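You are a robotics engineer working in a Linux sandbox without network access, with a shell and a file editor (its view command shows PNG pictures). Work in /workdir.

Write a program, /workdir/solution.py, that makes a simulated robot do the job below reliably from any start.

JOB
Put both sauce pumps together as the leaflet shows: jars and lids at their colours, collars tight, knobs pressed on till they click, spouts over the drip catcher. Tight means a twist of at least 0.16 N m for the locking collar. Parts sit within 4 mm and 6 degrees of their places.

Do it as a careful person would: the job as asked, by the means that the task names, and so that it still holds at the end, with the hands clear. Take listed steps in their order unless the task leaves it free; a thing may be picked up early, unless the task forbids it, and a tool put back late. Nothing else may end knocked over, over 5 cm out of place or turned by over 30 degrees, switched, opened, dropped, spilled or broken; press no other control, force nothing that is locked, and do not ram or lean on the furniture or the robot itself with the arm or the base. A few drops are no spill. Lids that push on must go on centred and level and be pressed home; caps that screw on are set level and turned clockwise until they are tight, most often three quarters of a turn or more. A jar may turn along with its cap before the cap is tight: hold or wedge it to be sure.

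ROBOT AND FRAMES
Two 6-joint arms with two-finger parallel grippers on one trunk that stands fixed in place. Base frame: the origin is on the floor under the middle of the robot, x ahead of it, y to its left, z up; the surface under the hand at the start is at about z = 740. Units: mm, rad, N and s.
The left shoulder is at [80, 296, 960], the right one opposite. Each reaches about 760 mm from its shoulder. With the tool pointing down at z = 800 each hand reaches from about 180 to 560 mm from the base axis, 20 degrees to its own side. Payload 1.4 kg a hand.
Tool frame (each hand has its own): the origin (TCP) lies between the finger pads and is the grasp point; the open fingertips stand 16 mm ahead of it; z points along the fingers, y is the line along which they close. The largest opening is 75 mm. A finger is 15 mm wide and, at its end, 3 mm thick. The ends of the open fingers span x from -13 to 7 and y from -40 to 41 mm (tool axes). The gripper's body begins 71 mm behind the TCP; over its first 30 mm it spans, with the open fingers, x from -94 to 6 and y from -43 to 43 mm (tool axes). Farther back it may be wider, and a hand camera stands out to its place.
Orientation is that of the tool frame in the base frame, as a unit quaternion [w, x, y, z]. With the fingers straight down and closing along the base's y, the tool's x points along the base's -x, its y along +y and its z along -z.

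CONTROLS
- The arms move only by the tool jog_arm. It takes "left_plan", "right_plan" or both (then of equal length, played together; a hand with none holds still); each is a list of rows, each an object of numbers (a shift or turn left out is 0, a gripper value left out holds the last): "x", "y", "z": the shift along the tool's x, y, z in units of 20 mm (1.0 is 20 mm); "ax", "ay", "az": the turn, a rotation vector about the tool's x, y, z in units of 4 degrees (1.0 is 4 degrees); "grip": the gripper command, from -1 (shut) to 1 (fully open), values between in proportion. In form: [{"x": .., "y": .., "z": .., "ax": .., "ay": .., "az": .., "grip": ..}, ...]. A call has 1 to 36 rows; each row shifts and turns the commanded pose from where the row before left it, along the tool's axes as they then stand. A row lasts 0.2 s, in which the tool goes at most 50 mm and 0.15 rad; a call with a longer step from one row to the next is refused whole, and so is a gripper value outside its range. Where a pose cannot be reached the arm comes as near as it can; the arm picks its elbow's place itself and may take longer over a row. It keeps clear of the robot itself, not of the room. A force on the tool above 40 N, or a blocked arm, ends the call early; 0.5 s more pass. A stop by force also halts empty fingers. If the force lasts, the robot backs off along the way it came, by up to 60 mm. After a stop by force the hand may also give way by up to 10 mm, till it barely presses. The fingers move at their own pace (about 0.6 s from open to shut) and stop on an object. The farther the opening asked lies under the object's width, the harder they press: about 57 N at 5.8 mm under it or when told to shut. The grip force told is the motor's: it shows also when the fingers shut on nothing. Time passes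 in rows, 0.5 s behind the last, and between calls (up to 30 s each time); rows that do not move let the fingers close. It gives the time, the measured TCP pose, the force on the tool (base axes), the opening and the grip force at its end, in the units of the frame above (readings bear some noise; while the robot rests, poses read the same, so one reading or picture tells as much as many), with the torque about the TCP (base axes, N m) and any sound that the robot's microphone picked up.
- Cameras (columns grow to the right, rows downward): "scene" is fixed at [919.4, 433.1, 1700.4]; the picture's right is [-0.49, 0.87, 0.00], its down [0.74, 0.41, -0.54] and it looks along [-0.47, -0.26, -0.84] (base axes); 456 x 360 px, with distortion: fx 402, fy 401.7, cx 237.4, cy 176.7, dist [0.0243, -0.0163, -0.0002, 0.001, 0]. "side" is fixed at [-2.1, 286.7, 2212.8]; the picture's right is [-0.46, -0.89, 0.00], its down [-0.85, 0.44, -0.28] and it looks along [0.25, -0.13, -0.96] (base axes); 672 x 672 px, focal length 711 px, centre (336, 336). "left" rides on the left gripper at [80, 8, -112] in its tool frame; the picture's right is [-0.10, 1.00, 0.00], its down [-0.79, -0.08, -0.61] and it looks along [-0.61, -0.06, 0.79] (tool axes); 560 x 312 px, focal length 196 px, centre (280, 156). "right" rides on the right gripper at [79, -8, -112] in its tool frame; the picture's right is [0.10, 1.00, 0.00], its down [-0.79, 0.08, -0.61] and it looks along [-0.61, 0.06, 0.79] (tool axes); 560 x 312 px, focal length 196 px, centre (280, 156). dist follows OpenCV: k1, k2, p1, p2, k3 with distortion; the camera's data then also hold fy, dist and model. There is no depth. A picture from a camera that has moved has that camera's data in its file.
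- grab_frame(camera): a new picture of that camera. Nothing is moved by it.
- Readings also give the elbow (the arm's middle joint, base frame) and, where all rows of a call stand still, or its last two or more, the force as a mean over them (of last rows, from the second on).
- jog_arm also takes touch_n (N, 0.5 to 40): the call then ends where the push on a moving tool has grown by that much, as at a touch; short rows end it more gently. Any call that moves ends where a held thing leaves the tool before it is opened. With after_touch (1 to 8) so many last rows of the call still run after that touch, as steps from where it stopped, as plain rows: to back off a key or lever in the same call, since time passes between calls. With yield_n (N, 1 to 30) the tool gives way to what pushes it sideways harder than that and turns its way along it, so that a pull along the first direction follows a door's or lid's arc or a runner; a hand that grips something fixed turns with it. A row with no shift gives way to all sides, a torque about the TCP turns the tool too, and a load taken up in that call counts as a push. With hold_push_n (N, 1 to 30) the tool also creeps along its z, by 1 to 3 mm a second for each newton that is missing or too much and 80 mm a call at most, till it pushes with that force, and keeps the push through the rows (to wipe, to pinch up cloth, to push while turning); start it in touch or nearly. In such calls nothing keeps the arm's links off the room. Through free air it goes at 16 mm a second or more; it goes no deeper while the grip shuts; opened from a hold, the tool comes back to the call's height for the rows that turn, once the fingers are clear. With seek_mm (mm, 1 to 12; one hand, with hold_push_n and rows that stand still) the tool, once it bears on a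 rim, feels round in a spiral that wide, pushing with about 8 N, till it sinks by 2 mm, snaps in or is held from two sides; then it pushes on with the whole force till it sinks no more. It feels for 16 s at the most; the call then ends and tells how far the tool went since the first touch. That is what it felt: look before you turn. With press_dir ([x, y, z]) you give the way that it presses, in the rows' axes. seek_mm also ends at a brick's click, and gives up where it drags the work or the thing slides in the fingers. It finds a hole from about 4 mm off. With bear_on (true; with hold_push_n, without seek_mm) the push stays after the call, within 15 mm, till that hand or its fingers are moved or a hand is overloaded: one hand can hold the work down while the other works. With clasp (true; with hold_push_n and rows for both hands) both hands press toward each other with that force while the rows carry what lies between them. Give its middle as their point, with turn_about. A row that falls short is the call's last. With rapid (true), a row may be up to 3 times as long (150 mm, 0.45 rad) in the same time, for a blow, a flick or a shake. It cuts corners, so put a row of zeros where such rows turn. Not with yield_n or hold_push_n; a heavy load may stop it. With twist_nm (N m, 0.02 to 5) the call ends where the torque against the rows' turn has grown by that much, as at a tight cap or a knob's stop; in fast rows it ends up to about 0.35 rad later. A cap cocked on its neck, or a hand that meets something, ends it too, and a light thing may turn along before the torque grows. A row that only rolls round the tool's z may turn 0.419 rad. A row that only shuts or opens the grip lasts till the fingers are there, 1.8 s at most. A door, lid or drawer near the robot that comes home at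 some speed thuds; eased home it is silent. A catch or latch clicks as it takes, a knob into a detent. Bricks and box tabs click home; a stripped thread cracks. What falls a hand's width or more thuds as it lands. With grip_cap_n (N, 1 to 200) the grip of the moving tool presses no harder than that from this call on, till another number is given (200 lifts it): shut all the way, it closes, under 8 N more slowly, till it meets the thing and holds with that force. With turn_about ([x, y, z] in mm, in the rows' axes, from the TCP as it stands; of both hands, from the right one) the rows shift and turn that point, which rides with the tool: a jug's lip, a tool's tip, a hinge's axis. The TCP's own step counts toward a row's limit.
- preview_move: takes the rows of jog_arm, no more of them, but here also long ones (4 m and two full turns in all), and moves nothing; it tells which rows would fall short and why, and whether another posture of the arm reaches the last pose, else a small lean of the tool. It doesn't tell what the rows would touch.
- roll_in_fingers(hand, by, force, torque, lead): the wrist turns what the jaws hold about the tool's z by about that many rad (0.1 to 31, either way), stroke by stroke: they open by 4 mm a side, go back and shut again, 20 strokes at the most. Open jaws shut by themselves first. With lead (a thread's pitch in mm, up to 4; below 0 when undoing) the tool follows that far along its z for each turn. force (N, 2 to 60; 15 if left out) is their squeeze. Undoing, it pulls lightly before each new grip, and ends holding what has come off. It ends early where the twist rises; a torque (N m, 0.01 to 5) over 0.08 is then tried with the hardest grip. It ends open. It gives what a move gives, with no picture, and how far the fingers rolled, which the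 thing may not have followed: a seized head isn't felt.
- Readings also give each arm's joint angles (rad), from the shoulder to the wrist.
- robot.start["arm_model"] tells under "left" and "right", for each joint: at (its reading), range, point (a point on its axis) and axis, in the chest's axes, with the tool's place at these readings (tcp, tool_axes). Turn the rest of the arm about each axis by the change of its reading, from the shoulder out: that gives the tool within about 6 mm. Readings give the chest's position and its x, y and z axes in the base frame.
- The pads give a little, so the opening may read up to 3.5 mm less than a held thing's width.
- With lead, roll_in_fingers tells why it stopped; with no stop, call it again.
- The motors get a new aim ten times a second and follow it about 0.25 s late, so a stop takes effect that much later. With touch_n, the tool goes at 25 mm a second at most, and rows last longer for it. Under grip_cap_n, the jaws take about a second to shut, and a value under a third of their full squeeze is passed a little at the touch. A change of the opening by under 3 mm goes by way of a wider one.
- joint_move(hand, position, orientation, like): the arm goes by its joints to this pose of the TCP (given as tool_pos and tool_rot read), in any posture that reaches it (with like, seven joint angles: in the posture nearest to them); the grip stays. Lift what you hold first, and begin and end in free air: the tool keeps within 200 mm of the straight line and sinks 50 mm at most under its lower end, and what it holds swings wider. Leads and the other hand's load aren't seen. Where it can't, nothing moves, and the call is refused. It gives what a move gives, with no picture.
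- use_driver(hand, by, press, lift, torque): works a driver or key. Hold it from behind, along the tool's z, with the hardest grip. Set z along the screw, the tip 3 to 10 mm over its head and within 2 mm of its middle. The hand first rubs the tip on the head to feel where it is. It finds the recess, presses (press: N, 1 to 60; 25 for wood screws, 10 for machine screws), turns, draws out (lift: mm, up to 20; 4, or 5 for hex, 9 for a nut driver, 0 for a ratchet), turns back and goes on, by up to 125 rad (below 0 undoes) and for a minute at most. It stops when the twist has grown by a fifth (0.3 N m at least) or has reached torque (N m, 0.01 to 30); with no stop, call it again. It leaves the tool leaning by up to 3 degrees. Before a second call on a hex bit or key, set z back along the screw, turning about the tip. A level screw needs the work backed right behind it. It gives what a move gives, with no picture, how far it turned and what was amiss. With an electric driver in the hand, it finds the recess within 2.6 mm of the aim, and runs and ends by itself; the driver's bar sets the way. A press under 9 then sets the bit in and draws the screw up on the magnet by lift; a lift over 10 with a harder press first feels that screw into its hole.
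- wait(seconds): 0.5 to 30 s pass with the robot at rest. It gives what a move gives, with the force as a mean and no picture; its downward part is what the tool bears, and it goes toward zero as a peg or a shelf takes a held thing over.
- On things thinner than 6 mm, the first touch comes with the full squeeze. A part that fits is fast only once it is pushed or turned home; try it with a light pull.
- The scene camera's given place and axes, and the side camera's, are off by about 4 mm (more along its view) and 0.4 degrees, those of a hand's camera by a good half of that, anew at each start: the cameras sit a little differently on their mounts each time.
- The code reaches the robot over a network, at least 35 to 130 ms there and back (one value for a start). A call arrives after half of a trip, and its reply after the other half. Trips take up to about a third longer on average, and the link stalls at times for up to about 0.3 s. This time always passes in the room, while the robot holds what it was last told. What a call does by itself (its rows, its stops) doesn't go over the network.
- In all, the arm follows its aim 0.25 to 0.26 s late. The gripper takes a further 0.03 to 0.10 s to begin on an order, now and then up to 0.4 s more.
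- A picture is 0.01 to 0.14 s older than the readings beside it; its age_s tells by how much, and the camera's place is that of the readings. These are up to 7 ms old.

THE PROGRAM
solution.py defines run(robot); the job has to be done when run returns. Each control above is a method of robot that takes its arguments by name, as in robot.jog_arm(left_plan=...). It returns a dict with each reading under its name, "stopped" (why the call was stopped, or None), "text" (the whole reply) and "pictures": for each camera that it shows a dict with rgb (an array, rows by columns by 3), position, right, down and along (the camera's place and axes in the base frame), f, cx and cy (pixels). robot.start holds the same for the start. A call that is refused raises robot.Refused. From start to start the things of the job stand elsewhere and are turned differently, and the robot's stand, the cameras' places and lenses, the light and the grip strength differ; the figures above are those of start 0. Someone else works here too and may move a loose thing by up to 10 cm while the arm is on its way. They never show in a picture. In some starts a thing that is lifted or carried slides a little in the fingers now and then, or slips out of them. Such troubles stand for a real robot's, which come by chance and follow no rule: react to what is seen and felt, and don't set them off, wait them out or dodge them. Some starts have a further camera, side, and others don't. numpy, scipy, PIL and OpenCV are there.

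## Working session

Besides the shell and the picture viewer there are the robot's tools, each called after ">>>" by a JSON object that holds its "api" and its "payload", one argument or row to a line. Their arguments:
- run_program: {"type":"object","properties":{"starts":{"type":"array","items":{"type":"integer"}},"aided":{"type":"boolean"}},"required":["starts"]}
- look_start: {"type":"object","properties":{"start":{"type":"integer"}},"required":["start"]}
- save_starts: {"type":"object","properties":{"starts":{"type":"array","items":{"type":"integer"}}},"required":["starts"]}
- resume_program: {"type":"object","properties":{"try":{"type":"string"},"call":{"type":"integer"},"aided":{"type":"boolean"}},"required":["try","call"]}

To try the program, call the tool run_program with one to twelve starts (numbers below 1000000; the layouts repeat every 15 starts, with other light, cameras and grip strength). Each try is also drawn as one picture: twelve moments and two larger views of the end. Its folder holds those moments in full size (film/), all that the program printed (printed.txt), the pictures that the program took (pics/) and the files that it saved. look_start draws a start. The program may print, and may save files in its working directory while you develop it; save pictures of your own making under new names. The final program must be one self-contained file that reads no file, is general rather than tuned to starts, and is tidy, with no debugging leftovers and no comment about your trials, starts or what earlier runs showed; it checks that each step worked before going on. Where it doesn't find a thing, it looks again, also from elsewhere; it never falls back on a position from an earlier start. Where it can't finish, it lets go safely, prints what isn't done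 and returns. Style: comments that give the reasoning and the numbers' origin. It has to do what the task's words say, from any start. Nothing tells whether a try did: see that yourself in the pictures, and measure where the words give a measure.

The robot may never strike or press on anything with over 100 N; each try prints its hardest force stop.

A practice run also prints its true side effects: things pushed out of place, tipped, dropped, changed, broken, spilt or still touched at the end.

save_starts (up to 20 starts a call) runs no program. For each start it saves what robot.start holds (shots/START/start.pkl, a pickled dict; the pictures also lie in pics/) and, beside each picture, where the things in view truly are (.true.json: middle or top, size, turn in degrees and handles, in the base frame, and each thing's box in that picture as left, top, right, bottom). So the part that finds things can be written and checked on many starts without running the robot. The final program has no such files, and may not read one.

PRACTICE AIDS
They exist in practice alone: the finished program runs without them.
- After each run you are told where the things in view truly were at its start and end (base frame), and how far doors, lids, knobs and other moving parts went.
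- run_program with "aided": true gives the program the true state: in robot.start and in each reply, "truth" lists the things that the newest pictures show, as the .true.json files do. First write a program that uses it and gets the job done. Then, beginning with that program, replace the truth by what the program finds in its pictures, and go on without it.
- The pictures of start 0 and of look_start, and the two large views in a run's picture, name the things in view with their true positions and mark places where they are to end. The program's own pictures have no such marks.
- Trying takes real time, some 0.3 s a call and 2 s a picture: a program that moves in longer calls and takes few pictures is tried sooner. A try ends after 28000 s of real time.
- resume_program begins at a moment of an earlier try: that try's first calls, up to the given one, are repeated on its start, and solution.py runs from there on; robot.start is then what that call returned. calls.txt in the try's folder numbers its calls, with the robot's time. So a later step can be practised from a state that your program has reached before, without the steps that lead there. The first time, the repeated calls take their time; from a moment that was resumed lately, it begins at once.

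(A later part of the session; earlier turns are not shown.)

View /workdir/view/a.png

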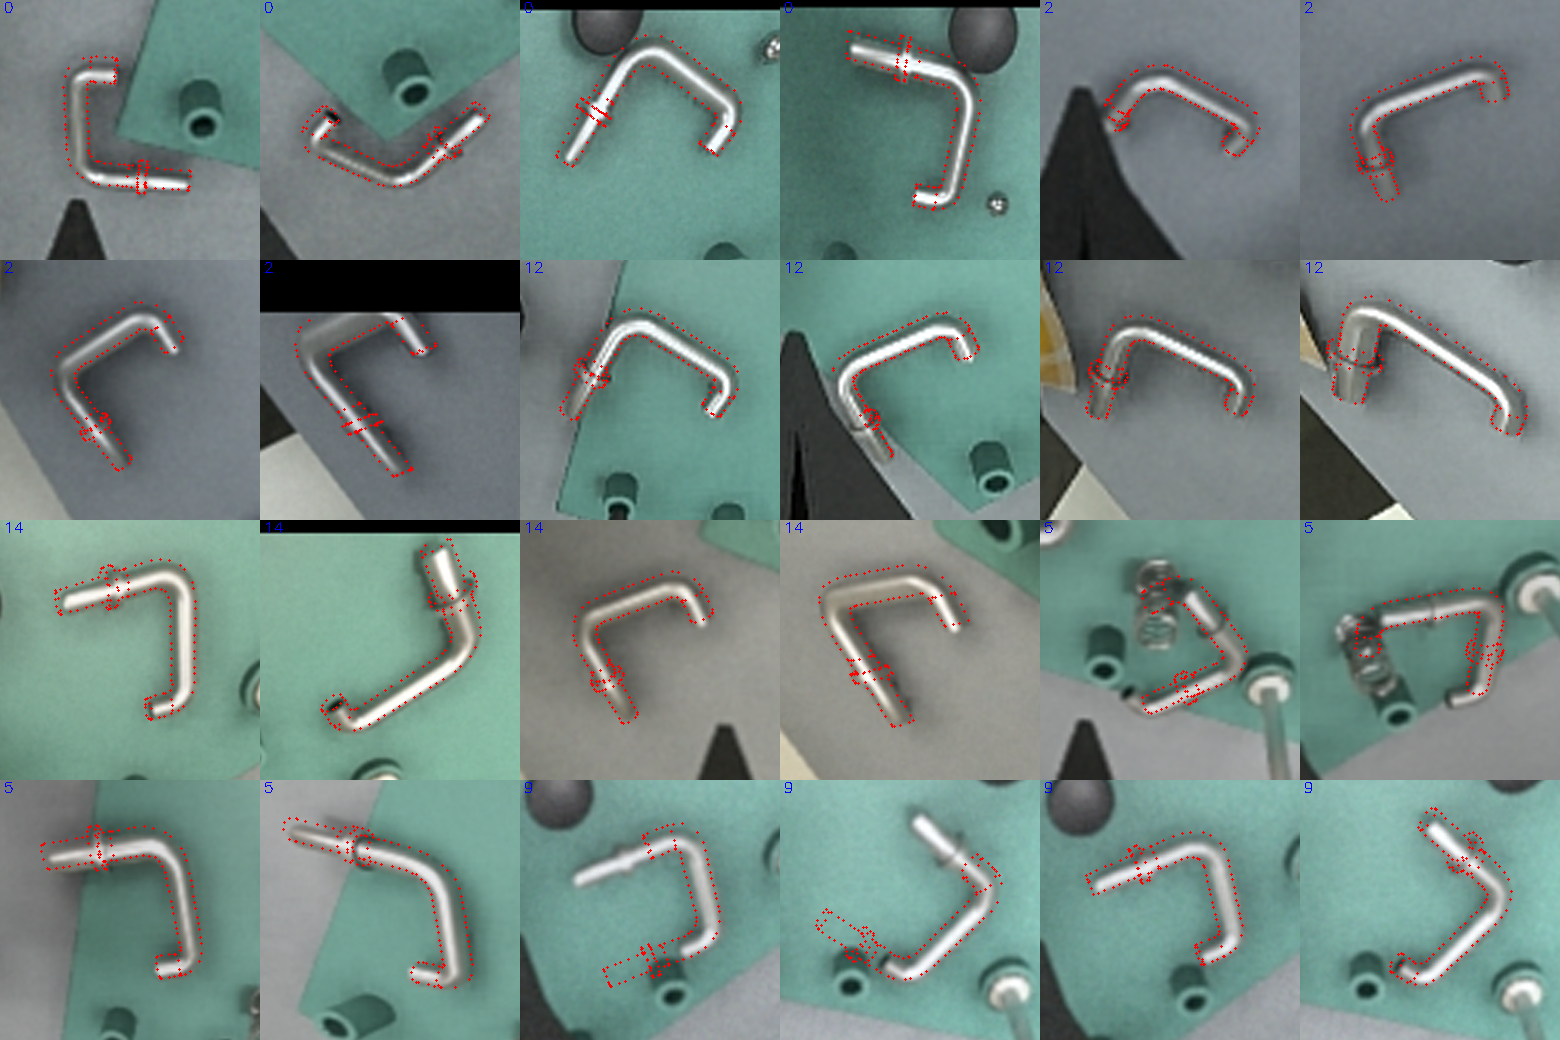

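```bash
cd /workdir; wc -l src/*.py tools/*.py; cat src/kin.py src/filter.py
```

```text
   152 src/arm.py
    42 src/explore_lib.py
    81 src/filter.py
   193 src/find.py
    72 src/hand.py
   182 src/kin.py
    82 src/parts.py
   139 src/shape.py
   291 src/view.py
   143 src/world.py
    42 src/x1.py
    69 src/x2.py
    59 src/x3.py
    22 tools/b0.py
    27 tools/bun0.py
    56 tools/bun1.py
     9 tools/bun2.py
    57 tools/bun3.py
     6 tools/bun4.py
    14 tools/cand.py
    14 tools/det0.py
    27 tools/det1.py
    42 tools/dims.py
    39 tools/err.py
    16 tools/fing0.py
    51 tools/fing1.py
    15 tools/fing2.py
    21 tools/kin0.py
    16 tools/lag.py
    20 tools/lib.py
    18 tools/ortho.py
    30 tools/refine.py
    21 tools/reg0.py
    14 tools/replay.py
    14 tools/sheet.py
    12 tools/showdet.py
    19 tools/stiff.py
    15 tools/t_fit.py
    19 tools/t_kin.py
    14 tools/zoom.py
    13 tools/zoomdet.py
  2188 total
import math
import numpy as np
import cv2

UP = np.array([0.0, 0.0, 1.0])


def unit(v):
    v = np.asarray(v, float)
    return v / np.linalg.norm(v)


def rot(vector):
    """Rotation matrix of a rotation vector (rad)."""
    return cv2.Rodrigues(np.asarray(vector, float).reshape(3))[0]


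def rotvec(R):
    """Rotation vector (rad) of a rotation matrix."""
    w = np.array([R[2, 1] - R[1, 2], R[0, 2] - R[2, 0], R[1, 0] - R[0, 1]]) / 2
    s = np.linalg.norm(w)
    if s < 1e-3 and np.trace(R) > 1:
        return w
    return cv2.Rodrigues(np.ascontiguousarray(R))[0].ravel()


def rot_x(deg):
    return rot([math.radians(deg), 0, 0])


def rot_y(deg):
    return rot([0, math.radians(deg), 0])


def rot_z(deg):
    return rot([0, 0, math.radians(deg)])


def frame(p=(0, 0, 0), R=None):
    """4 x 4 pose from a position and a rotation matrix."""
    T = np.eye(4)
    T[:3, 3] = p
    if R is not None:
        T[:3, :3] = R
    return T


def inv(T):
    return frame(-T[:3, :3].T @ T[:3, 3], T[:3, :3].T)


def apply(T, points):
    return np.asarray(points, float) @ T[:3, :3].T + T[:3, 3]


def shifted(T, v):
    return frame(T[:3, 3] + v, T[:3, :3])


def nudge(T, step):
    """The pose T shifted (mm) and turned (rad) along its own axes."""
    return T @ frame(step[:3], rot(step[3:]))


def gap(A, B):
    """The step for which nudge(A, step) is B."""
    D = inv(A) @ B
    return np.concatenate([D[:3, 3], rotvec(D[:3, :3])])


def adjoint(T):
    """Takes a small step along the axes of T to the same step along the axes that T is given in."""
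    R = T[:3, :3]
    A = np.zeros((6, 6))
    A[:3, :3] = A[3:, 3:] = R
    A[:3, 3:] = np.cross(T[:3, 3], R.T).T
    return A


def between(A, B, part):
    """The pose that part of the way from A to B."""
    return nudge(A, gap(A, B) * part)


def nearest_rotation(M):
    U, _, Vt = np.linalg.svd(M)
    return U @ np.diag([1, 1, np.linalg.det(U @ Vt)]) @ Vt


def quat_to_matrix(q):
    w, x, y, z = unit(q)
    return np.array([[1 - 2 * (y * y + z * z), 2 * (x * y - w * z), 2 * (x * z + w * y)],
                     [2 * (x * y + w * z), 1 - 2 * (x * x + z * z), 2 * (y * z - w * x)],
                     [2 * (x * z - w * y), 2 * (y * z + w * x), 1 - 2 * (x * x + y * y)]])


def matrix_to_quat(R):
    v = rotvec(R)
    a = np.linalg.norm(v)
    return [math.cos(a / 2), *(v * (math.sin(a / 2) / a if a > 1e-9 else 0.5))]


def wrap(deg):
    return (deg + 180) % 360 - 180


DOWN = np.diag([-1.0, 1.0, -1.0])  # fingers straight down, camera on the robot's side

# Link lengths read off robot.start["arm_model"]; both arms are alike, and angles are used in the left arm's sense.
SIDE = {'left': 1.0, 'right': -1.0}
SHOULDER_OFF, UPPER, FORE, FORE_BEND = 20.0, 264.0, math.hypot(245, 60), math.atan2(60, 245)
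WRIST, TCP_IN_WRIST = 74.0, np.array([44.0, 0.0, 166.3])
Q_LOW = np.array([-2.58, -1.536, 0.035, -1.536, 0.035, -2.059])
Q_HIGH = np.array([2.58, 2.059, 3.054, 1.536, 3.107, 2.059])


def arm_base(hand):
    return np.array([60.0, 300.0 * SIDE[hand], 960.0])


def forward(hand, q):
    """Tool pose at the six joint angles, and a point and the axis of each joint."""
    c, s = math.cos(q[0]), math.sin(q[0])
    out, side = np.array([c, -s, 0.0]), np.array([s, c, 0.0])
    base = arm_base(hand)
    shoulder = base + SHOULDER_OFF * out
    elbow = shoulder + UPPER * (math.sin(q[1]) * out + math.cos(q[1]) * UP)
    a = q[1] + q[2] - math.pi / 2 - FORE_BEND
    knuckle = elbow + FORE * (math.cos(a) * out - math.sin(a) * UP)
    pitch = q[1] + q[2] + q[3] - math.pi
    down = -math.sin(pitch) * out - math.cos(pitch) * UP
    ahead = math.cos(pitch) * out - math.sin(pitch) * UP
    wrist = knuckle + WRIST * down
    b = q[4] - math.pi / 2
    z = math.cos(b) * down + math.sin(b) * side
    y0 = math.cos(b) * side - math.sin(b) * down
    x = -math.cos(q[5]) * ahead - math.sin(q[5]) * y0
    y = math.cos(q[5]) * y0 - math.sin(q[5]) * ahead
    R = np.array([x, y, z]).T
    return (frame(wrist + R @ TCP_IN_WRIST, R), np.array([base, shoulder, elbow, knuckle, wrist, wrist]),
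            np.array([-UP, side, side, side, ahead, -z]))


def inverse(hand, T):
    """Joint angles (elbow up) for a tool pose, or for a stack of them. Too far a pose gets the stretched arm."""
    x, y, z = T[..., :3, 0], T[..., :3, 1], T[..., :3, 2]
    w = T[..., :3, 3] - TCP_IN_WRIST[0] * x - TCP_IN_WRIST[2] * z - arm_base(hand)
    q0 = -np.arctan2(w[..., 1], w[..., 0])
    c, s = np.cos(q0), np.sin(q0)
    pitch = np.arctan2(s * z[..., 1] - c * z[..., 0], -z[..., 2])
    b = np.arcsin(np.clip(s * z[..., 0] + c * z[..., 1], -1, 1))
    r = np.hypot(w[..., 0], w[..., 1]) - SHOULDER_OFF + WRIST * np.sin(pitch)
    h = w[..., 2] + WRIST * np.cos(pitch)
    d = np.clip(np.hypot(r, h), 30, UPPER + FORE - 1e-6)
    q1 = np.arctan2(r, h) - np.arccos((UPPER ** 2 + d * d - FORE ** 2) / (2 * UPPER * d))
    q2 = math.pi + FORE_BEND - np.arccos((UPPER ** 2 + FORE ** 2 - d * d) / (2 * UPPER * FORE))
    ahead = np.stack([np.cos(pitch) * c, -np.cos(pitch) * s, -np.sin(pitch)], -1)
    q5 = np.arctan2(-(ahead * y).sum(-1), -(ahead * x).sum(-1))
    return np.stack([q0, q1, q2, pitch + math.pi - q1 - q2, b + math.pi / 2, q5], -1)


def joint_room(q):
    """Angle (rad) left to the nearest joint stop or to the stretched elbow; negative where out of reach."""
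    return np.minimum(np.minimum(q - Q_LOW, Q_HIGH - q).min(-1), (q[..., 2] - FORE_BEND - 0.25) / 2)


def tool_jacobian(hand, q):
    """How the tool shifts and turns, along its own axes, with each joint."""
    T, points, axes = forward(hand, q)
    return np.hstack([np.cross(axes, T[:3, 3] - points) @ T[:3, :3], axes @ T[:3, :3]]).T


def gravity_torque(hand, q):
    """Torque (N m) of the links' weight about each joint, from rough masses (kg) at the links' middles."""
    T, points, axes = forward(hand, q)
    masses = [((points[2] + points[3]) / 2, 1.0, 3), (points[4], 0.8, 4), (apply(T, [-40, 0, -100]), 0.9, 6),
              ((points[1] + points[2]) / 2, 1.2, 2)]
    torque = np.zeros(6)
    for at, mass, joints in masses:
        arm = at - points[:joints]
        torque[:joints] += 9.8e-3 * mass * (axes[:joints, 1] * arm[:, 0] - axes[:joints, 0] * arm[:, 1])
    return torque


# ---------------------------------------------------------------- keeping track of what is uncertain

class Node:
    """A pose that is refined by nudges along its own axes."""

    def __init__(self, T):
        self.T = T

    def correct(self, step):
        self.T = nudge(self.T, step)


ORIGIN = Node(np.eye(4))


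def variances(mm, deg):
    """Covariance of a nudge from its spreads; each is one number or three."""
    return np.diag(np.concatenate([np.ones(3) * mm, np.ones(3) * np.radians(deg)]) ** 2 + 1e-10)


class Filter:
    """One Kalman filter over the arms' errors, the cameras' mounts, the pictures' poses and the things' poses. As it
    knows how their errors go together, a look at the work makes the hand's place against that work exact, even
    though neither is known well in the room. An error is written as terms: pairs of a member and a matrix."""

    def __init__(self):
        self.index, self.P = {}, np.zeros((0, 0))

    def matrix(self, terms, size=6):
        J = np.zeros((size, len(self.P)))
        for member, D in terms:
            if member in self.index:
                J[:, self.index[member]] += D
        return J

    def put(self, member, terms, noise):
        """From now on the member's error is that of the terms, plus fresh noise."""
        J = self.matrix(terms, len(noise))
        shared = J @ self.P
        own = shared @ J.T + noise
        if member not in self.index:
            self.index[member] = len(self.P) + np.arange(len(noise))
            self.P = np.pad(self.P, (0, len(noise)))
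        at = self.index[member]
        self.P[at, :J.shape[1]], self.P[:J.shape[1], at] = shared, shared.T
        self.P[np.ix_(at, at)] = (own + own.T) / 2

    def loosen(self, member, noise):
        self.put(member, [(member, np.eye(len(noise)))], noise)

    def drop(self, member):
        keep = np.ones(len(self.P), bool)
        keep[self.index.pop(member, [])] = False
        self.P = self.P[np.ix_(keep, keep)]
        self.index = {m: np.cumsum(keep)[at] - 1 for m, at in self.index.items()}

    def covariance(self, terms):
        J = self.matrix(terms)
        C = J @ self.P @ J.T
        return (C + C.T) / 2 + variances(0.01, 0.003)

    def relation(self, a, b):
        """The pose of node b in the frame of node a, and its covariance."""
        T = inv(a.T) @ b.T
        return T, self.covariance([(b, np.eye(6)), (a, -adjoint(inv(T)))])

    def observe(self, a, b, T, information, pull=np.zeros(6)):
        """Takes in that b has the pose T in the frame of a. It is done thrice over, as the first steps are large."""
        step = np.zeros(len(self.P))
        for _ in range(3):
            A, B = [nudge(n.T, step[self.index[n]]) if n in self.index else n.T for n in (a, b)]
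            J = self.matrix([(b, np.eye(6)), (a, -adjoint(inv(B) @ A))])
            shared = self.P @ J.T
            gain = shared @ np.linalg.inv(np.eye(6) + information @ J @ shared)
            step = gain @ (information @ (gap(inv(A) @ B, T) + J @ step) + pull)
        self.P -= gain @ information @ shared.T
        self.P = (self.P + self.P.T) / 2
        for member, at in self.index.items():
            member.correct(step[at])
```

```bash
cd /workdir; cat src/shape.py src/view.py
```

```text
# ---------------------------------------------------------------- shapes

def prism(x, y, half_x, half_y, z0, z1, corner=0.0):
    """An upright box with rounded corners."""
    return (x, y, half_x, half_y, z0, z1, corner)


def disc(x, y, radius, z0, z1):
    return prism(x, y, radius, radius, z0, z1, radius)


def prism_distance(prisms, p):
    """Signed distance of the points p to the nearest of the prisms."""
    x, y, hx, hy, z0, z1, r = prisms.T[:, :, None]
    dx, dy = np.abs(p[:, 0] - x) - (hx - r), np.abs(p[:, 1] - y) - (hy - r)
    side = np.hypot(np.maximum(dx, 0), np.maximum(dy, 0)) + np.minimum(np.maximum(dx, dy), 0) - r
    dz = np.maximum(z0 - p[:, 2], p[:, 2] - z1)
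    return (np.hypot(np.maximum(side, 0), np.maximum(dz, 0)) + np.minimum(np.maximum(side, dz), 0)).min(0)


def bar_distance(p, a, b, radius):
    a, b = np.asarray(a, float), np.asarray(b, float)
    t = np.clip((p - a) @ (b - a) / max((b - a) @ (b - a), 1e-9), 0, 1)
    return np.linalg.norm(p - a - t[:, None] * (b - a), axis=1) - radius


def spread(a, b, step):
    """Evenly spaced points between a and b, short of both ends."""
    a, b = np.array(a, float), np.array(b, float)
    n = max(1, round(np.linalg.norm(b - a) / step))
    return a + (b - a) * ((np.arange(n) + 0.5) / n)[:, None]


class Shape:
    """A part as prisms less hollows, plus round bars. It gives distances (for sight lines and for the room that the
    hand needs) and the edges that a camera can see of it."""

    def __init__(self, solid, hollow=(), bars=(), lines=(), step=2.0, slack=0.0, core=None, tube=None):
        self.core, self.tube = core, tube  # further cues for a fit, see Core and Gleam
        self.slack = slack  # mm by which its seen edges may stray, as on a coil of wire
        self.solid = np.array(solid, float).reshape(-1, 7)
        self.hollow = np.array(hollow, float).reshape(-1, 7) + [0, 0, 0, 0, -0.01, 0.01, 0]
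        # A hollow that reaches a face is cut well through it.
        for h in self.hollow:
            for k, way in ((4, -1), (5, 1)):
                if prism_distance(self.solid, np.array([[h[0] + h[2] - 0.1, h[1], h[k] + 0.3 * way]]))[0] > 0:
                    h[k] += 2 * way
        self.bars = [(np.array(a, float), np.array(b, float), r) for a, b, r in bars]
        rows = []  # point, direction, radius: an edge has radius 0, else the point is on the axis of something round

        def line(a, b, radius=0.0):
            rows.extend([*p, *unit(np.subtract(b, a)), radius] for p in spread(a, b, step))

        for x, y, hx, hy, z0, z1, r in list(solid) + list(hollow):
            corners = [(x + sx * (hx - r), y + sy * (hy - r)) for sx, sy in ((1, 1), (-1, 1), (-1, -1), (1, -1))]
            for k, c in enumerate(corners):
                if k == 0 or hx > r:
                    line((*c, z0), (*c, z1), r)
                n, out = corners[(k + 1) % 4], r * rot_z(90 * k + 90)[:2, 0]
                for z in (z0, z1):
                    if c != n:
                        line((*(c + out), z), (*(n + out), z))
                    if r:
                        for a in spread([k * math.pi / 2], [(k + 1) * math.pi / 2], min(step / r, 0.3))[:, 0]:
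                            rows.append([c[0] + r * math.cos(a), c[1] + r * math.sin(a), z, -math.sin(a), math.cos(a), 0, 0])
        for a, b, r in self.bars:
            if (a != b).any():
                line(a, b, r)
        for a, b in lines:
            line(a, b)
        self.rows = np.array(rows, float).reshape(-1, 7)
        ends = [(x + s * hx, y + s * hy, z) for x, y, hx, hy, z0, z1, r in solid for s, z in ((-1, z0), (1, z1))]
        ends += [p + s * r for a, b, r in self.bars for p in (a, b) for s in (-1, 1)]
        self.low, self.high = np.min(ends, 0), np.max(ends, 0)
        self.middle, self.radius = (self.low + self.high) / 2, np.linalg.norm(self.high - self.low) / 2

    def distance(self, p):
        d = prism_distance(self.solid, p) if len(self.solid) else np.full(len(p), 1e3)
        if len(self.hollow):
            d = np.maximum(d, -prism_distance(self.hollow, p))
        for bar in self.bars:
            d = np.minimum(d, bar_distance(p, *bar))
        return d

    def surface(self, step):
        """Points all over its surface, about step apart: those of a grid that lie near, drawn on to it."""
        axes = [np.linspace(a - 0.1, b + 0.1, math.ceil((b - a) / step) + 1) for a, b in zip(self.low, self.high)]
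        p = np.stack(np.meshgrid(*axes), -1).reshape(-1, 3)
        p = p[np.abs(self.distance(p)) < 0.6 * step]
        slope = np.stack([self.distance(p + e) - self.distance(p - e) for e in 0.05 * np.eye(3)], 1)
        p = p - self.distance(p)[:, None] * slope / (np.linalg.norm(slope, axis=1, keepdims=True) + 1e-9)
        p = np.vstack([p, self.rows[self.rows[:, 6] == 0, :3]])
        return p[np.abs(self.distance(p)) < 0.5]

    def blocks(self, p, eye, margin=-0.25):
        """Which of the points p it hides from the eye; the rays are walked in steps of the free distance."""
        ray = eye - p
        length = np.linalg.norm(ray, axis=1)
        ray = ray / length[:, None]
        safe = np.where(np.abs(ray) < 1e-9, 1e-9, ray)
        a, b = (self.low - 3 - p) / safe, (self.high + 3 - p) / safe
        t, end = np.maximum(np.minimum(a, b).max(1), 0.8), np.minimum(np.maximum(a, b).min(1), length)
        hidden = np.zeros(len(p), bool)
        live = np.flatnonzero(t < end)
        while len(live):
            d = self.distance(p[live] + t[live, None] * ray[live]) - margin
            hidden[live[d < 0]] = True
            t[live] += np.maximum(d, 1.0 + 0.02 * t[live])
            live = live[(d >= 0) & (t[live] < end[live])]
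        return hidden

    def outline(self, eye):
        """Points and directions of all edges, and of the outlines of round pieces as seen from the eye."""
        sharp, round_ = self.rows[self.rows[:, 6] == 0], self.rows[self.rows[:, 6] > 0]
        points, along = [sharp[:, :3]], [sharp[:, 3:6]]
        c, t, r = round_[:, :3], round_[:, 3:6], round_[:, 6:]
        to_eye = eye - c
        to_eye -= (to_eye * t).sum(1, keepdims=True) * t
        far = np.maximum(np.linalg.norm(to_eye, axis=1, keepdims=True), 1e-6)
        cos = np.minimum(r / far, 1)
        for s in (-1, 1):
            points.append(c + r * (cos * to_eye + s * np.sqrt(1 - cos ** 2) * np.cross(t, to_eye)) / far)
            along.append(t)
        for a, b, r in self.bars:
            if (a == b).all():
                w, cos = unit(eye - a), r / np.linalg.norm(eye - a)
                u = unit(np.cross(w, [0.31, 0.83, 0.07]))
                angle = np.linspace(0, 2 * math.pi, 32, endpoint=False)[:, None]
                out = np.cos(angle) * u + np.sin(angle) * np.cross(w, u)
                points.append(a + r * (cos * w + math.sqrt(1 - cos ** 2) * out))
                along.append(np.cross(w, out))
        return np.vstack(points), np.vstack(along)

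    def visible(self, points, eye):
        ok = np.abs(self.distance(points)) < 0.35
        ok[ok] = ~self.blocks(points[ok], eye)
        return ok


# ---------------------------------------------------------------- pictures and edge fitting

GAMMA = 1.5


def lookup(image, uv):
    """Bilinear samples of a float image at points of any array shape (..., 2)."""
    flat = np.ascontiguousarray(uv, np.float32).reshape(-1, uv.shape[-2], 2)
    out = cv2.remap(image, flat, None, cv2.INTER_LINEAR, borderMode=cv2.BORDER_REPLICATE)
    return out.reshape(uv.shape[:-1] + image.shape[2:])


def ramp(value, low, high):
    return np.clip((value - low) / (high - low), 0, 1).astype(np.float32)


def camera_pose(data):
    return frame(data['position'], nearest_rotation(np.array([data['right'], data['down'], data['along']]).T))


class Picture(Node):
    """One picture of a hand camera, with its edges."""

    def __init__(self, data):
        self.rgb = np.asarray(data['rgb'])
        self.f = float(data['f'])
        self.centre = np.array([data['cx'] - 0.5, data['cy'] - 0.5])  # pixel indices count from the first one's middle
        self.read = camera_pose(data)
        super().__init__(self.read)
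        self.height, self.width = self.rgb.shape[:2]
        self.covered = np.zeros(self.rgb.shape[:2], bool)
        # Edges are placed on the light's own scale, where blur is even-handed, and then scaled by the brightness
        # round about, so that the edges of black parts count as well.
        level = self.rgb.astype(np.float32) / 128 + 0.03
        tone = cv2.GaussianBlur(level ** GAMMA, (0, 0), 0.6)
        gain = 64 / GAMMA * cv2.GaussianBlur(tone, (0, 0), 4) ** (0.5 / GAMMA - 1)
        self.gx = cv2.Scharr(tone, cv2.CV_32F, 1, 0, scale=1 / 32) * gain
        self.gy = cv2.Scharr(tone, cv2.CV_32F, 0, 1, scale=1 / 32) * gain
        self.fields, self.tints = {}, {}

    def project(self, p):
        return p[..., :2] / np.maximum(p[..., 2:], 1.0) * self.f + self.centre

    def rays(self, uv):
        xy = (np.asarray(uv, float) - self.centre) / self.f
        return np.concatenate([xy, np.ones(xy.shape[:-1] + (1,))], -1)

    def shows(self, p, border=2):
        uv = self.project(p)
        ok = (p[:, 2] > 20) & (uv.min(1) > border) & (uv[:, 0] < self.width - 1 - border) & (uv[:, 1] < self.height - 1 - border)
        at = np.rint(uv[ok]).astype(int)
        ok[ok] = ~self.covered[at[:, 1], at[:, 0]]
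        return ok

    def field(self, blur):
        """Thin edges as (cos, sin) of twice their normal's angle. Clutter of all directions averages to zero in it."""
        if not self.fields:
            xx, yy, xy = [(a * b).sum(2) / 3 for a, b in ((self.gx, self.gx), (self.gy, self.gy), (self.gx, self.gy))]
            strength = np.sqrt(xx + yy)
            thin = np.maximum(strength - cv2.GaussianBlur(strength, (0, 0), 1.6) - 0.15, 0)
            scale = thin / (thin + 1.2) / (xx + yy + 1e-6) * ~self.covered
            self.fields[0] = np.dstack([(xx - yy) * scale, 2 * xy * scale]).astype(np.float32)
        if blur not in self.fields:
            self.fields[blur] = cv2.GaussianBlur(self.fields[0], (0, 0), blur) * np.float32(math.hypot(1, blur / 0.8))
        return self.fields[blur]

    def tint(self, name, blur=0):
        """How much each pixel has a tint, from 0 to 1. Steel and white parts are like the table in hue, so 'grey' is
        whatever is busy or black, and 'bright' is a narrow band that is lighter than what lies round it."""
        tints = self.tints
        if not tints:
            r, g, b = cv2.GaussianBlur(self.rgb, (0, 0), 0.8).astype(np.float32).transpose(2, 0, 1) + 8
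            top = np.maximum(np.maximum(r, g), b)
            tints['red', 0] = ramp((r - np.maximum(g, b)) / top, 0.3, 0.5)
            tints['yellow', 0] = ramp((np.minimum(r, g) - b) / top, 0.3, 0.45)
            tints['green', 0] = ramp((g - r) / top, 0.15, 0.27) * ramp((g - b) / top, -0.1, -0.03)
            plain = 1 - cv2.dilate(np.maximum(tints['red', 0], tints['yellow', 0]), np.ones((5, 5)))
            tints['black', 0] = ramp(top / np.percentile(top[~self.covered], 55), 0.72, 0.5) * plain
            # The green channel is used, where the mat is about as light as the table.
            busy = cv2.GaussianBlur(np.hypot(self.gx[..., 1], self.gy[..., 1]), (0, 0), 1.5)
            tints['grey', 0] = np.maximum(ramp(busy, 1.3, 4) * plain, tints['black', 0])
            floor = cv2.morphologyEx(g, cv2.MORPH_OPEN, cv2.getStructuringElement(cv2.MORPH_ELLIPSE, (13, 13)))
            tints['bright', 0] = ramp(g / floor, 1.05, 1.6) * plain
        if (name, blur) not in tints:
            tints[name, blur] = cv2.GaussianBlur(tints[name, 0], (0, 0), blur)
        return tints[name, blur]


class Edges:
    """The edges of a shape that a picture should show if the shape has the pose T in the camera's frame."""

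    def __init__(self, picture, shape, T, others=(), most=500):
        self.picture = picture
        eye = inv(T)[:3, 3]
        p, t = shape.outline(eye)
        ok = picture.shows(apply(T, p))
        ok[ok] = shape.visible(p[ok], eye)
        for other, U in others:
            if ok.any():
                ok[ok] = ~other.blocks(apply(inv(U) @ T, p[ok]), inv(U)[:3, 3], 0.3)
        self.index = np.flatnonzero(ok)
        self.slack = shape.slack * picture.f / np.linalg.norm(eye)
        if len(self.index) > most:
            self.index = self.index[np.linspace(0, len(self.index) - 1, most).astype(int)]
        self.p, self.t = p[self.index], t[self.index]
        self.place(T)

    def place(self, T):
        """Sets the pixels, their normals, their weights and how they move with a nudge of T."""
        pic, R = self.picture, T[:3, :3]
        c = apply(T, self.p)
        z = np.maximum(c[:, 2], 1.0)
        D = np.zeros((len(c), 2, 3))
        D[:, 0, 0] = D[:, 1, 1] = pic.f / z
        D[:, :, 2] = -pic.f * c[:, :2] / z[:, None] ** 2
        D = D @ R
        self.uv = pic.project(c)
        self.J = np.concatenate([D, np.cross(self.p[:, None, :], D)], 2)
        d = np.einsum('nij,nj->ni', D, self.t)
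        length = np.linalg.norm(d, axis=1) + 1e-9
        self.normal = np.stack([-d[:, 1], d[:, 0]], 1) / length[:, None]
        self.across = np.einsum('ni,nij->nj', self.normal, self.J)
        self.weight = np.minimum(length * z / pic.f, 1.0)  # an edge seen end-on counts for little
        self.double = np.stack([self.normal[:, 0] ** 2 - self.normal[:, 1] ** 2, 2 * self.normal.prod(1)], 1)

    def moved(self, steps):
        return (np.float32(steps) @ np.float32(self.J.reshape(-1, 6).T)).reshape(len(steps), -1, 2) + np.float32(self.uv)

    def scores(self, steps, blur):
        """Summed agreement with the picture's edges after each of the nudges."""
        seen = lookup(self.picture.field(blur), self.moved(steps))
        return seen.reshape(len(steps), -1) @ (self.double * self.weight[:, None]).ravel().astype(np.float32)

    def territory(self):
        """How far each point may look to either side before an edge belongs to a parallel neighbour."""
        n, uv = self.normal.astype(np.float32), self.uv.astype(np.float32)
        t = n[:, ::-1] * np.float32([1, -1])
        across, along = n @ uv.T - (n * uv).sum(1)[:, None], t @ uv.T - (t * uv).sum(1)[:, None]
        near = (np.abs(along) < np.minimum(3 * np.abs(across), 4)) & (np.abs(n @ n.T) > 0.9) & (np.abs(across) > 0.8)
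        return (np.where(near & (across < 0), across / 2, -99).max(1), np.where(near & (across > 0), across / 2, 99).min(1))

    def match(self, reach, territory=None):
        """For each point the offset (pixels along its normal) of the best edge within reach, and that edge's worth."""
        s = np.arange(-reach - 1, reach + 1.01, 0.5)
        at = self.uv[:, None, :] + s[None, :, None] * self.normal[:, None, :]
        gx, gy = lookup(self.picture.gx, at), lookup(self.picture.gy, at)
        nx, ny = self.normal[:, 0, None, None], self.normal[:, 1, None, None]
        across = np.sqrt(((gx * nx + gy * ny) ** 2).mean(2))
        whole = np.sqrt((gx * gx + gy * gy).mean(2)) + 1e-6
        mid = across[:, 1:-1]
        peak = (mid >= across[:, :-2]) & (mid > across[:, 2:])
        if territory is not None:
            peak &= (s[1:-1] > territory[0][:, None] - 0.25) & (s[1:-1] < territory[1][:, None] + 0.25)
        worth = peak * mid ** 2 / (mid ** 2 + 6) * (mid / whole[:, 1:-1]) ** 6
        k = (worth * mid ** 0.3 * np.exp(-0.5 * (s[1:-1] / reach * 1.5) ** 2)).argmax(1)
        n = np.arange(len(k))
        a, b, c = across[n, k], across[n, k + 1], across[n, k + 2]
        return s[k + 1] + 0.25 * np.clip((a - c) / np.minimum(a - 2 * b + c, -1e-6), -1, 1), worth[n, k]


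class Core(Edges):
    """Points inside a see-through shape, where the picture should be busy. They guide the search and no more."""

    tint = 'grey'

    def __init__(self, picture, points, along, T, others):
        ok = picture.shows(apply(T, points))
        for other, U in others:
            ok[ok] = ~other.blocks(apply(inv(U) @ T, points[ok]), inv(U)[:3, 3], 0.3)
        self.picture, self.p, self.t = picture, points[ok], along[ok]
        self.place(T)

    def scores(self, steps, blur):
        return lookup(self.picture.tint(self.tint, max(blur, 1.4)), self.moved(steps)) @ np.float32(self.weight)


class Gleam(Core):
    """The bright band along a polished tube. The tube's outline mirrors the table and is hard to see, but the
    ceiling is mirrored where the surface faces half way between the eye and straight up."""

    tint = 'bright'

    def __init__(self, picture, points, along, radius, T, others):
        to_eye = inv(T)[:3, 3] - points
        up = (picture.T @ T)[2, :3]
        facing = to_eye / np.linalg.norm(to_eye, axis=1, keepdims=True) + up
        facing -= (facing * along).sum(1, keepdims=True) * along
        lit = (np.abs(along @ up) < 0.75) & (np.linalg.norm(facing, axis=1) > 0.3)
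        points = points + radius * facing / (np.linalg.norm(facing, axis=1, keepdims=True) + 1e-9)
        super().__init__(picture, points[lit], along[lit], T, others)
        self.width = radius * picture.f / np.linalg.norm(to_eye, axis=1).mean()
        self.slack = 0.15 * self.width

    def match(self, reach, territory=None):
        s = np.arange(-reach - 0.5, reach + 0.51, 0.5)
        wide = np.arange(-math.ceil(reach + 1.6 * self.width), math.ceil(reach + 1.6 * self.width) + 0.1, 0.5)
        light = lookup(np.float32(self.picture.rgb[..., 1]), self.uv[:, None] + wide[:, None] * self.normal[:, None]) + 8
        inner, outer = [np.exp(-0.5 * ((wide[:, None] - s) / (k * self.width)) ** 2) for k in (0.35, 0.9)]
        rise = (light @ (inner / inner.sum(0))) / (light @ (outer / outer.sum(0))) - 1
        k, n = rise[:, 1:-1].argmax(1), np.arange(len(rise))
        a, b, c = rise[n, k], rise[n, k + 1], rise[n, k + 2]
        worth = (b >= np.maximum(a, c)) * ramp(b, 0.02, 0.12)
        return s[k + 1] + 0.25 * np.clip((a - c) / np.minimum(a - 2 * b + c, -1e-6), -1, 1), worth


def cues(picture, shape, T, others, most):
    """All that one picture should show of a shape."""
    found = [Edges(picture, shape, T, others, most // 2 if shape.tube else most)]
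    if shape.tube:
        found.append(Gleam(picture, *shape.tube, T, others))
    if shape.core:
        found.append(Core(picture, *shape.core, T, others))
    return [cue for cue in found if len(cue.p) >= 10]


class Fit:
    """Where a shape is, from a guess T and that guess's covariance. A view is a picture, the pose of T's frame in
    that camera's frame, and the other shapes with their poses there."""

    def __init__(self, views, shape, T, covariance, draws=1500):
        self.views, self.shape = views, shape
        self.T, self.score, self.count = T, 0.0, 0.0
        self.guess, self.prior = T, np.linalg.inv(covariance)
        self.search(covariance, draws)
        self.refine()

    def search(self, covariance, draws):
        """Coarse to fine: draw nudges, keep the best few, draw again round them, until they agree within a pixel."""
        root = np.linalg.cholesky(covariance)
        random = np.random.default_rng(0)
        for _ in range(2):
            most = 160 if len(self.views) == 1 else 90
            edges = [e for picture, C, others in self.views for e in cues(picture, self.shape, C @ self.T, others, most)]
            if not edges:
                return
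            offset = gap(self.guess, self.T)
            steps = random.standard_normal((draws, 6)) @ root.T
            steps[0] = 0
            across = np.vstack([e.across for e in edges])
            for round_ in range(7):
                scatter = math.sqrt(np.mean((across @ np.cov(steps.T) * across).sum(1)))
                if scatter < 0.6:
                    break
                blur = 0.7 if scatter < 2.5 else 1.4 if scatter < 7 else 2.8
                total = steps + offset
                worth = agreement(edges, steps, blur) - 0.003 * ((total @ self.prior) * total).sum(1)
                best = steps[np.argsort(-worth)[:24]]
                width = 0.4 * np.linalg.cholesky(np.cov(best.T) + 0.01 * np.cov(steps.T) + 1e-4 * covariance)
                steps = np.vstack([best, np.repeat(best, 16, 0) + random.standard_normal((384, 6)) @ width.T])
                if round_ >= 3:
                    steps = np.vstack([best[:1], best[0] + 0.7 * (steps - steps.mean(0))])
            self.T = nudge(self.T, steps[0])
            if np.abs(across @ steps[0]).max() < 6:
                return
            root, draws = root * 0.35, 400

    def refine(self):
        """Least squares on the nearest edges, with less and less patience for those far off."""
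        most = 500 if len(self.views) == 1 else 250
        self.seen = [(cue, C) for picture, C, others in self.views
                     for cue in cues(picture, self.shape, C @ self.T, others, most) if type(cue) is not Core]
        if not self.seen:
            return
        territory = [e.territory() for e, _ in self.seen]
        slack = np.hstack([np.full(len(e.p), e.slack) for e, _ in self.seen])
        for reach in (2.5, 2, 1.5, 1.5, 1.5):
            off, worth = np.hstack([e.match(reach + round(2 * e.slack) / 2, t if reach < 2.5 else None)
                                    for (e, _), t in zip(self.seen, territory)])
            A, weight = np.vstack([e.across for e, _ in self.seen]), np.hstack([e.weight for e, _ in self.seen])
            step = np.zeros(6)
            for _ in range(3):
                w = weight * worth / (1 + ((off - A @ step) / (0.4 * reach + 1.5 * slack)) ** 2) ** 2
                # Neighbouring points err alike (bevels, blur), so a whole part is trusted like 40 points of 0.5 pixel.
                w *= min(0.4, 40 * len(self.views) / max(w.sum(), 1)) / (0.5 + slack) ** 2
                H, g = (A.T * w) @ A, (A.T * w) @ off
                step = np.linalg.solve(H + self.prior, g - self.prior @ gap(self.guess, self.T))
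            self.T = nudge(self.T, step)
            for e, C in self.seen:
                e.place(C @ self.T)
        self.information, self.pull = H, g - H @ step
        self.found = worth * np.exp(-0.5 * ((off - A @ step) / (0.8 + slack)) ** 2)
        self.count = float(weight.sum())
        self.score = float(weight @ self.found) / self.count
        self.surprise = math.sqrt(gap(self.guess, self.T) @ self.prior @ gap(self.guess, self.T))


def agreement(edges, steps, blur):
    """Mean agreement of several pictures' edges with the shape's after each of the nudges."""
    return sum(e.scores(steps, blur) for e in edges) / sum(e.weight.sum() for e in edges)
```

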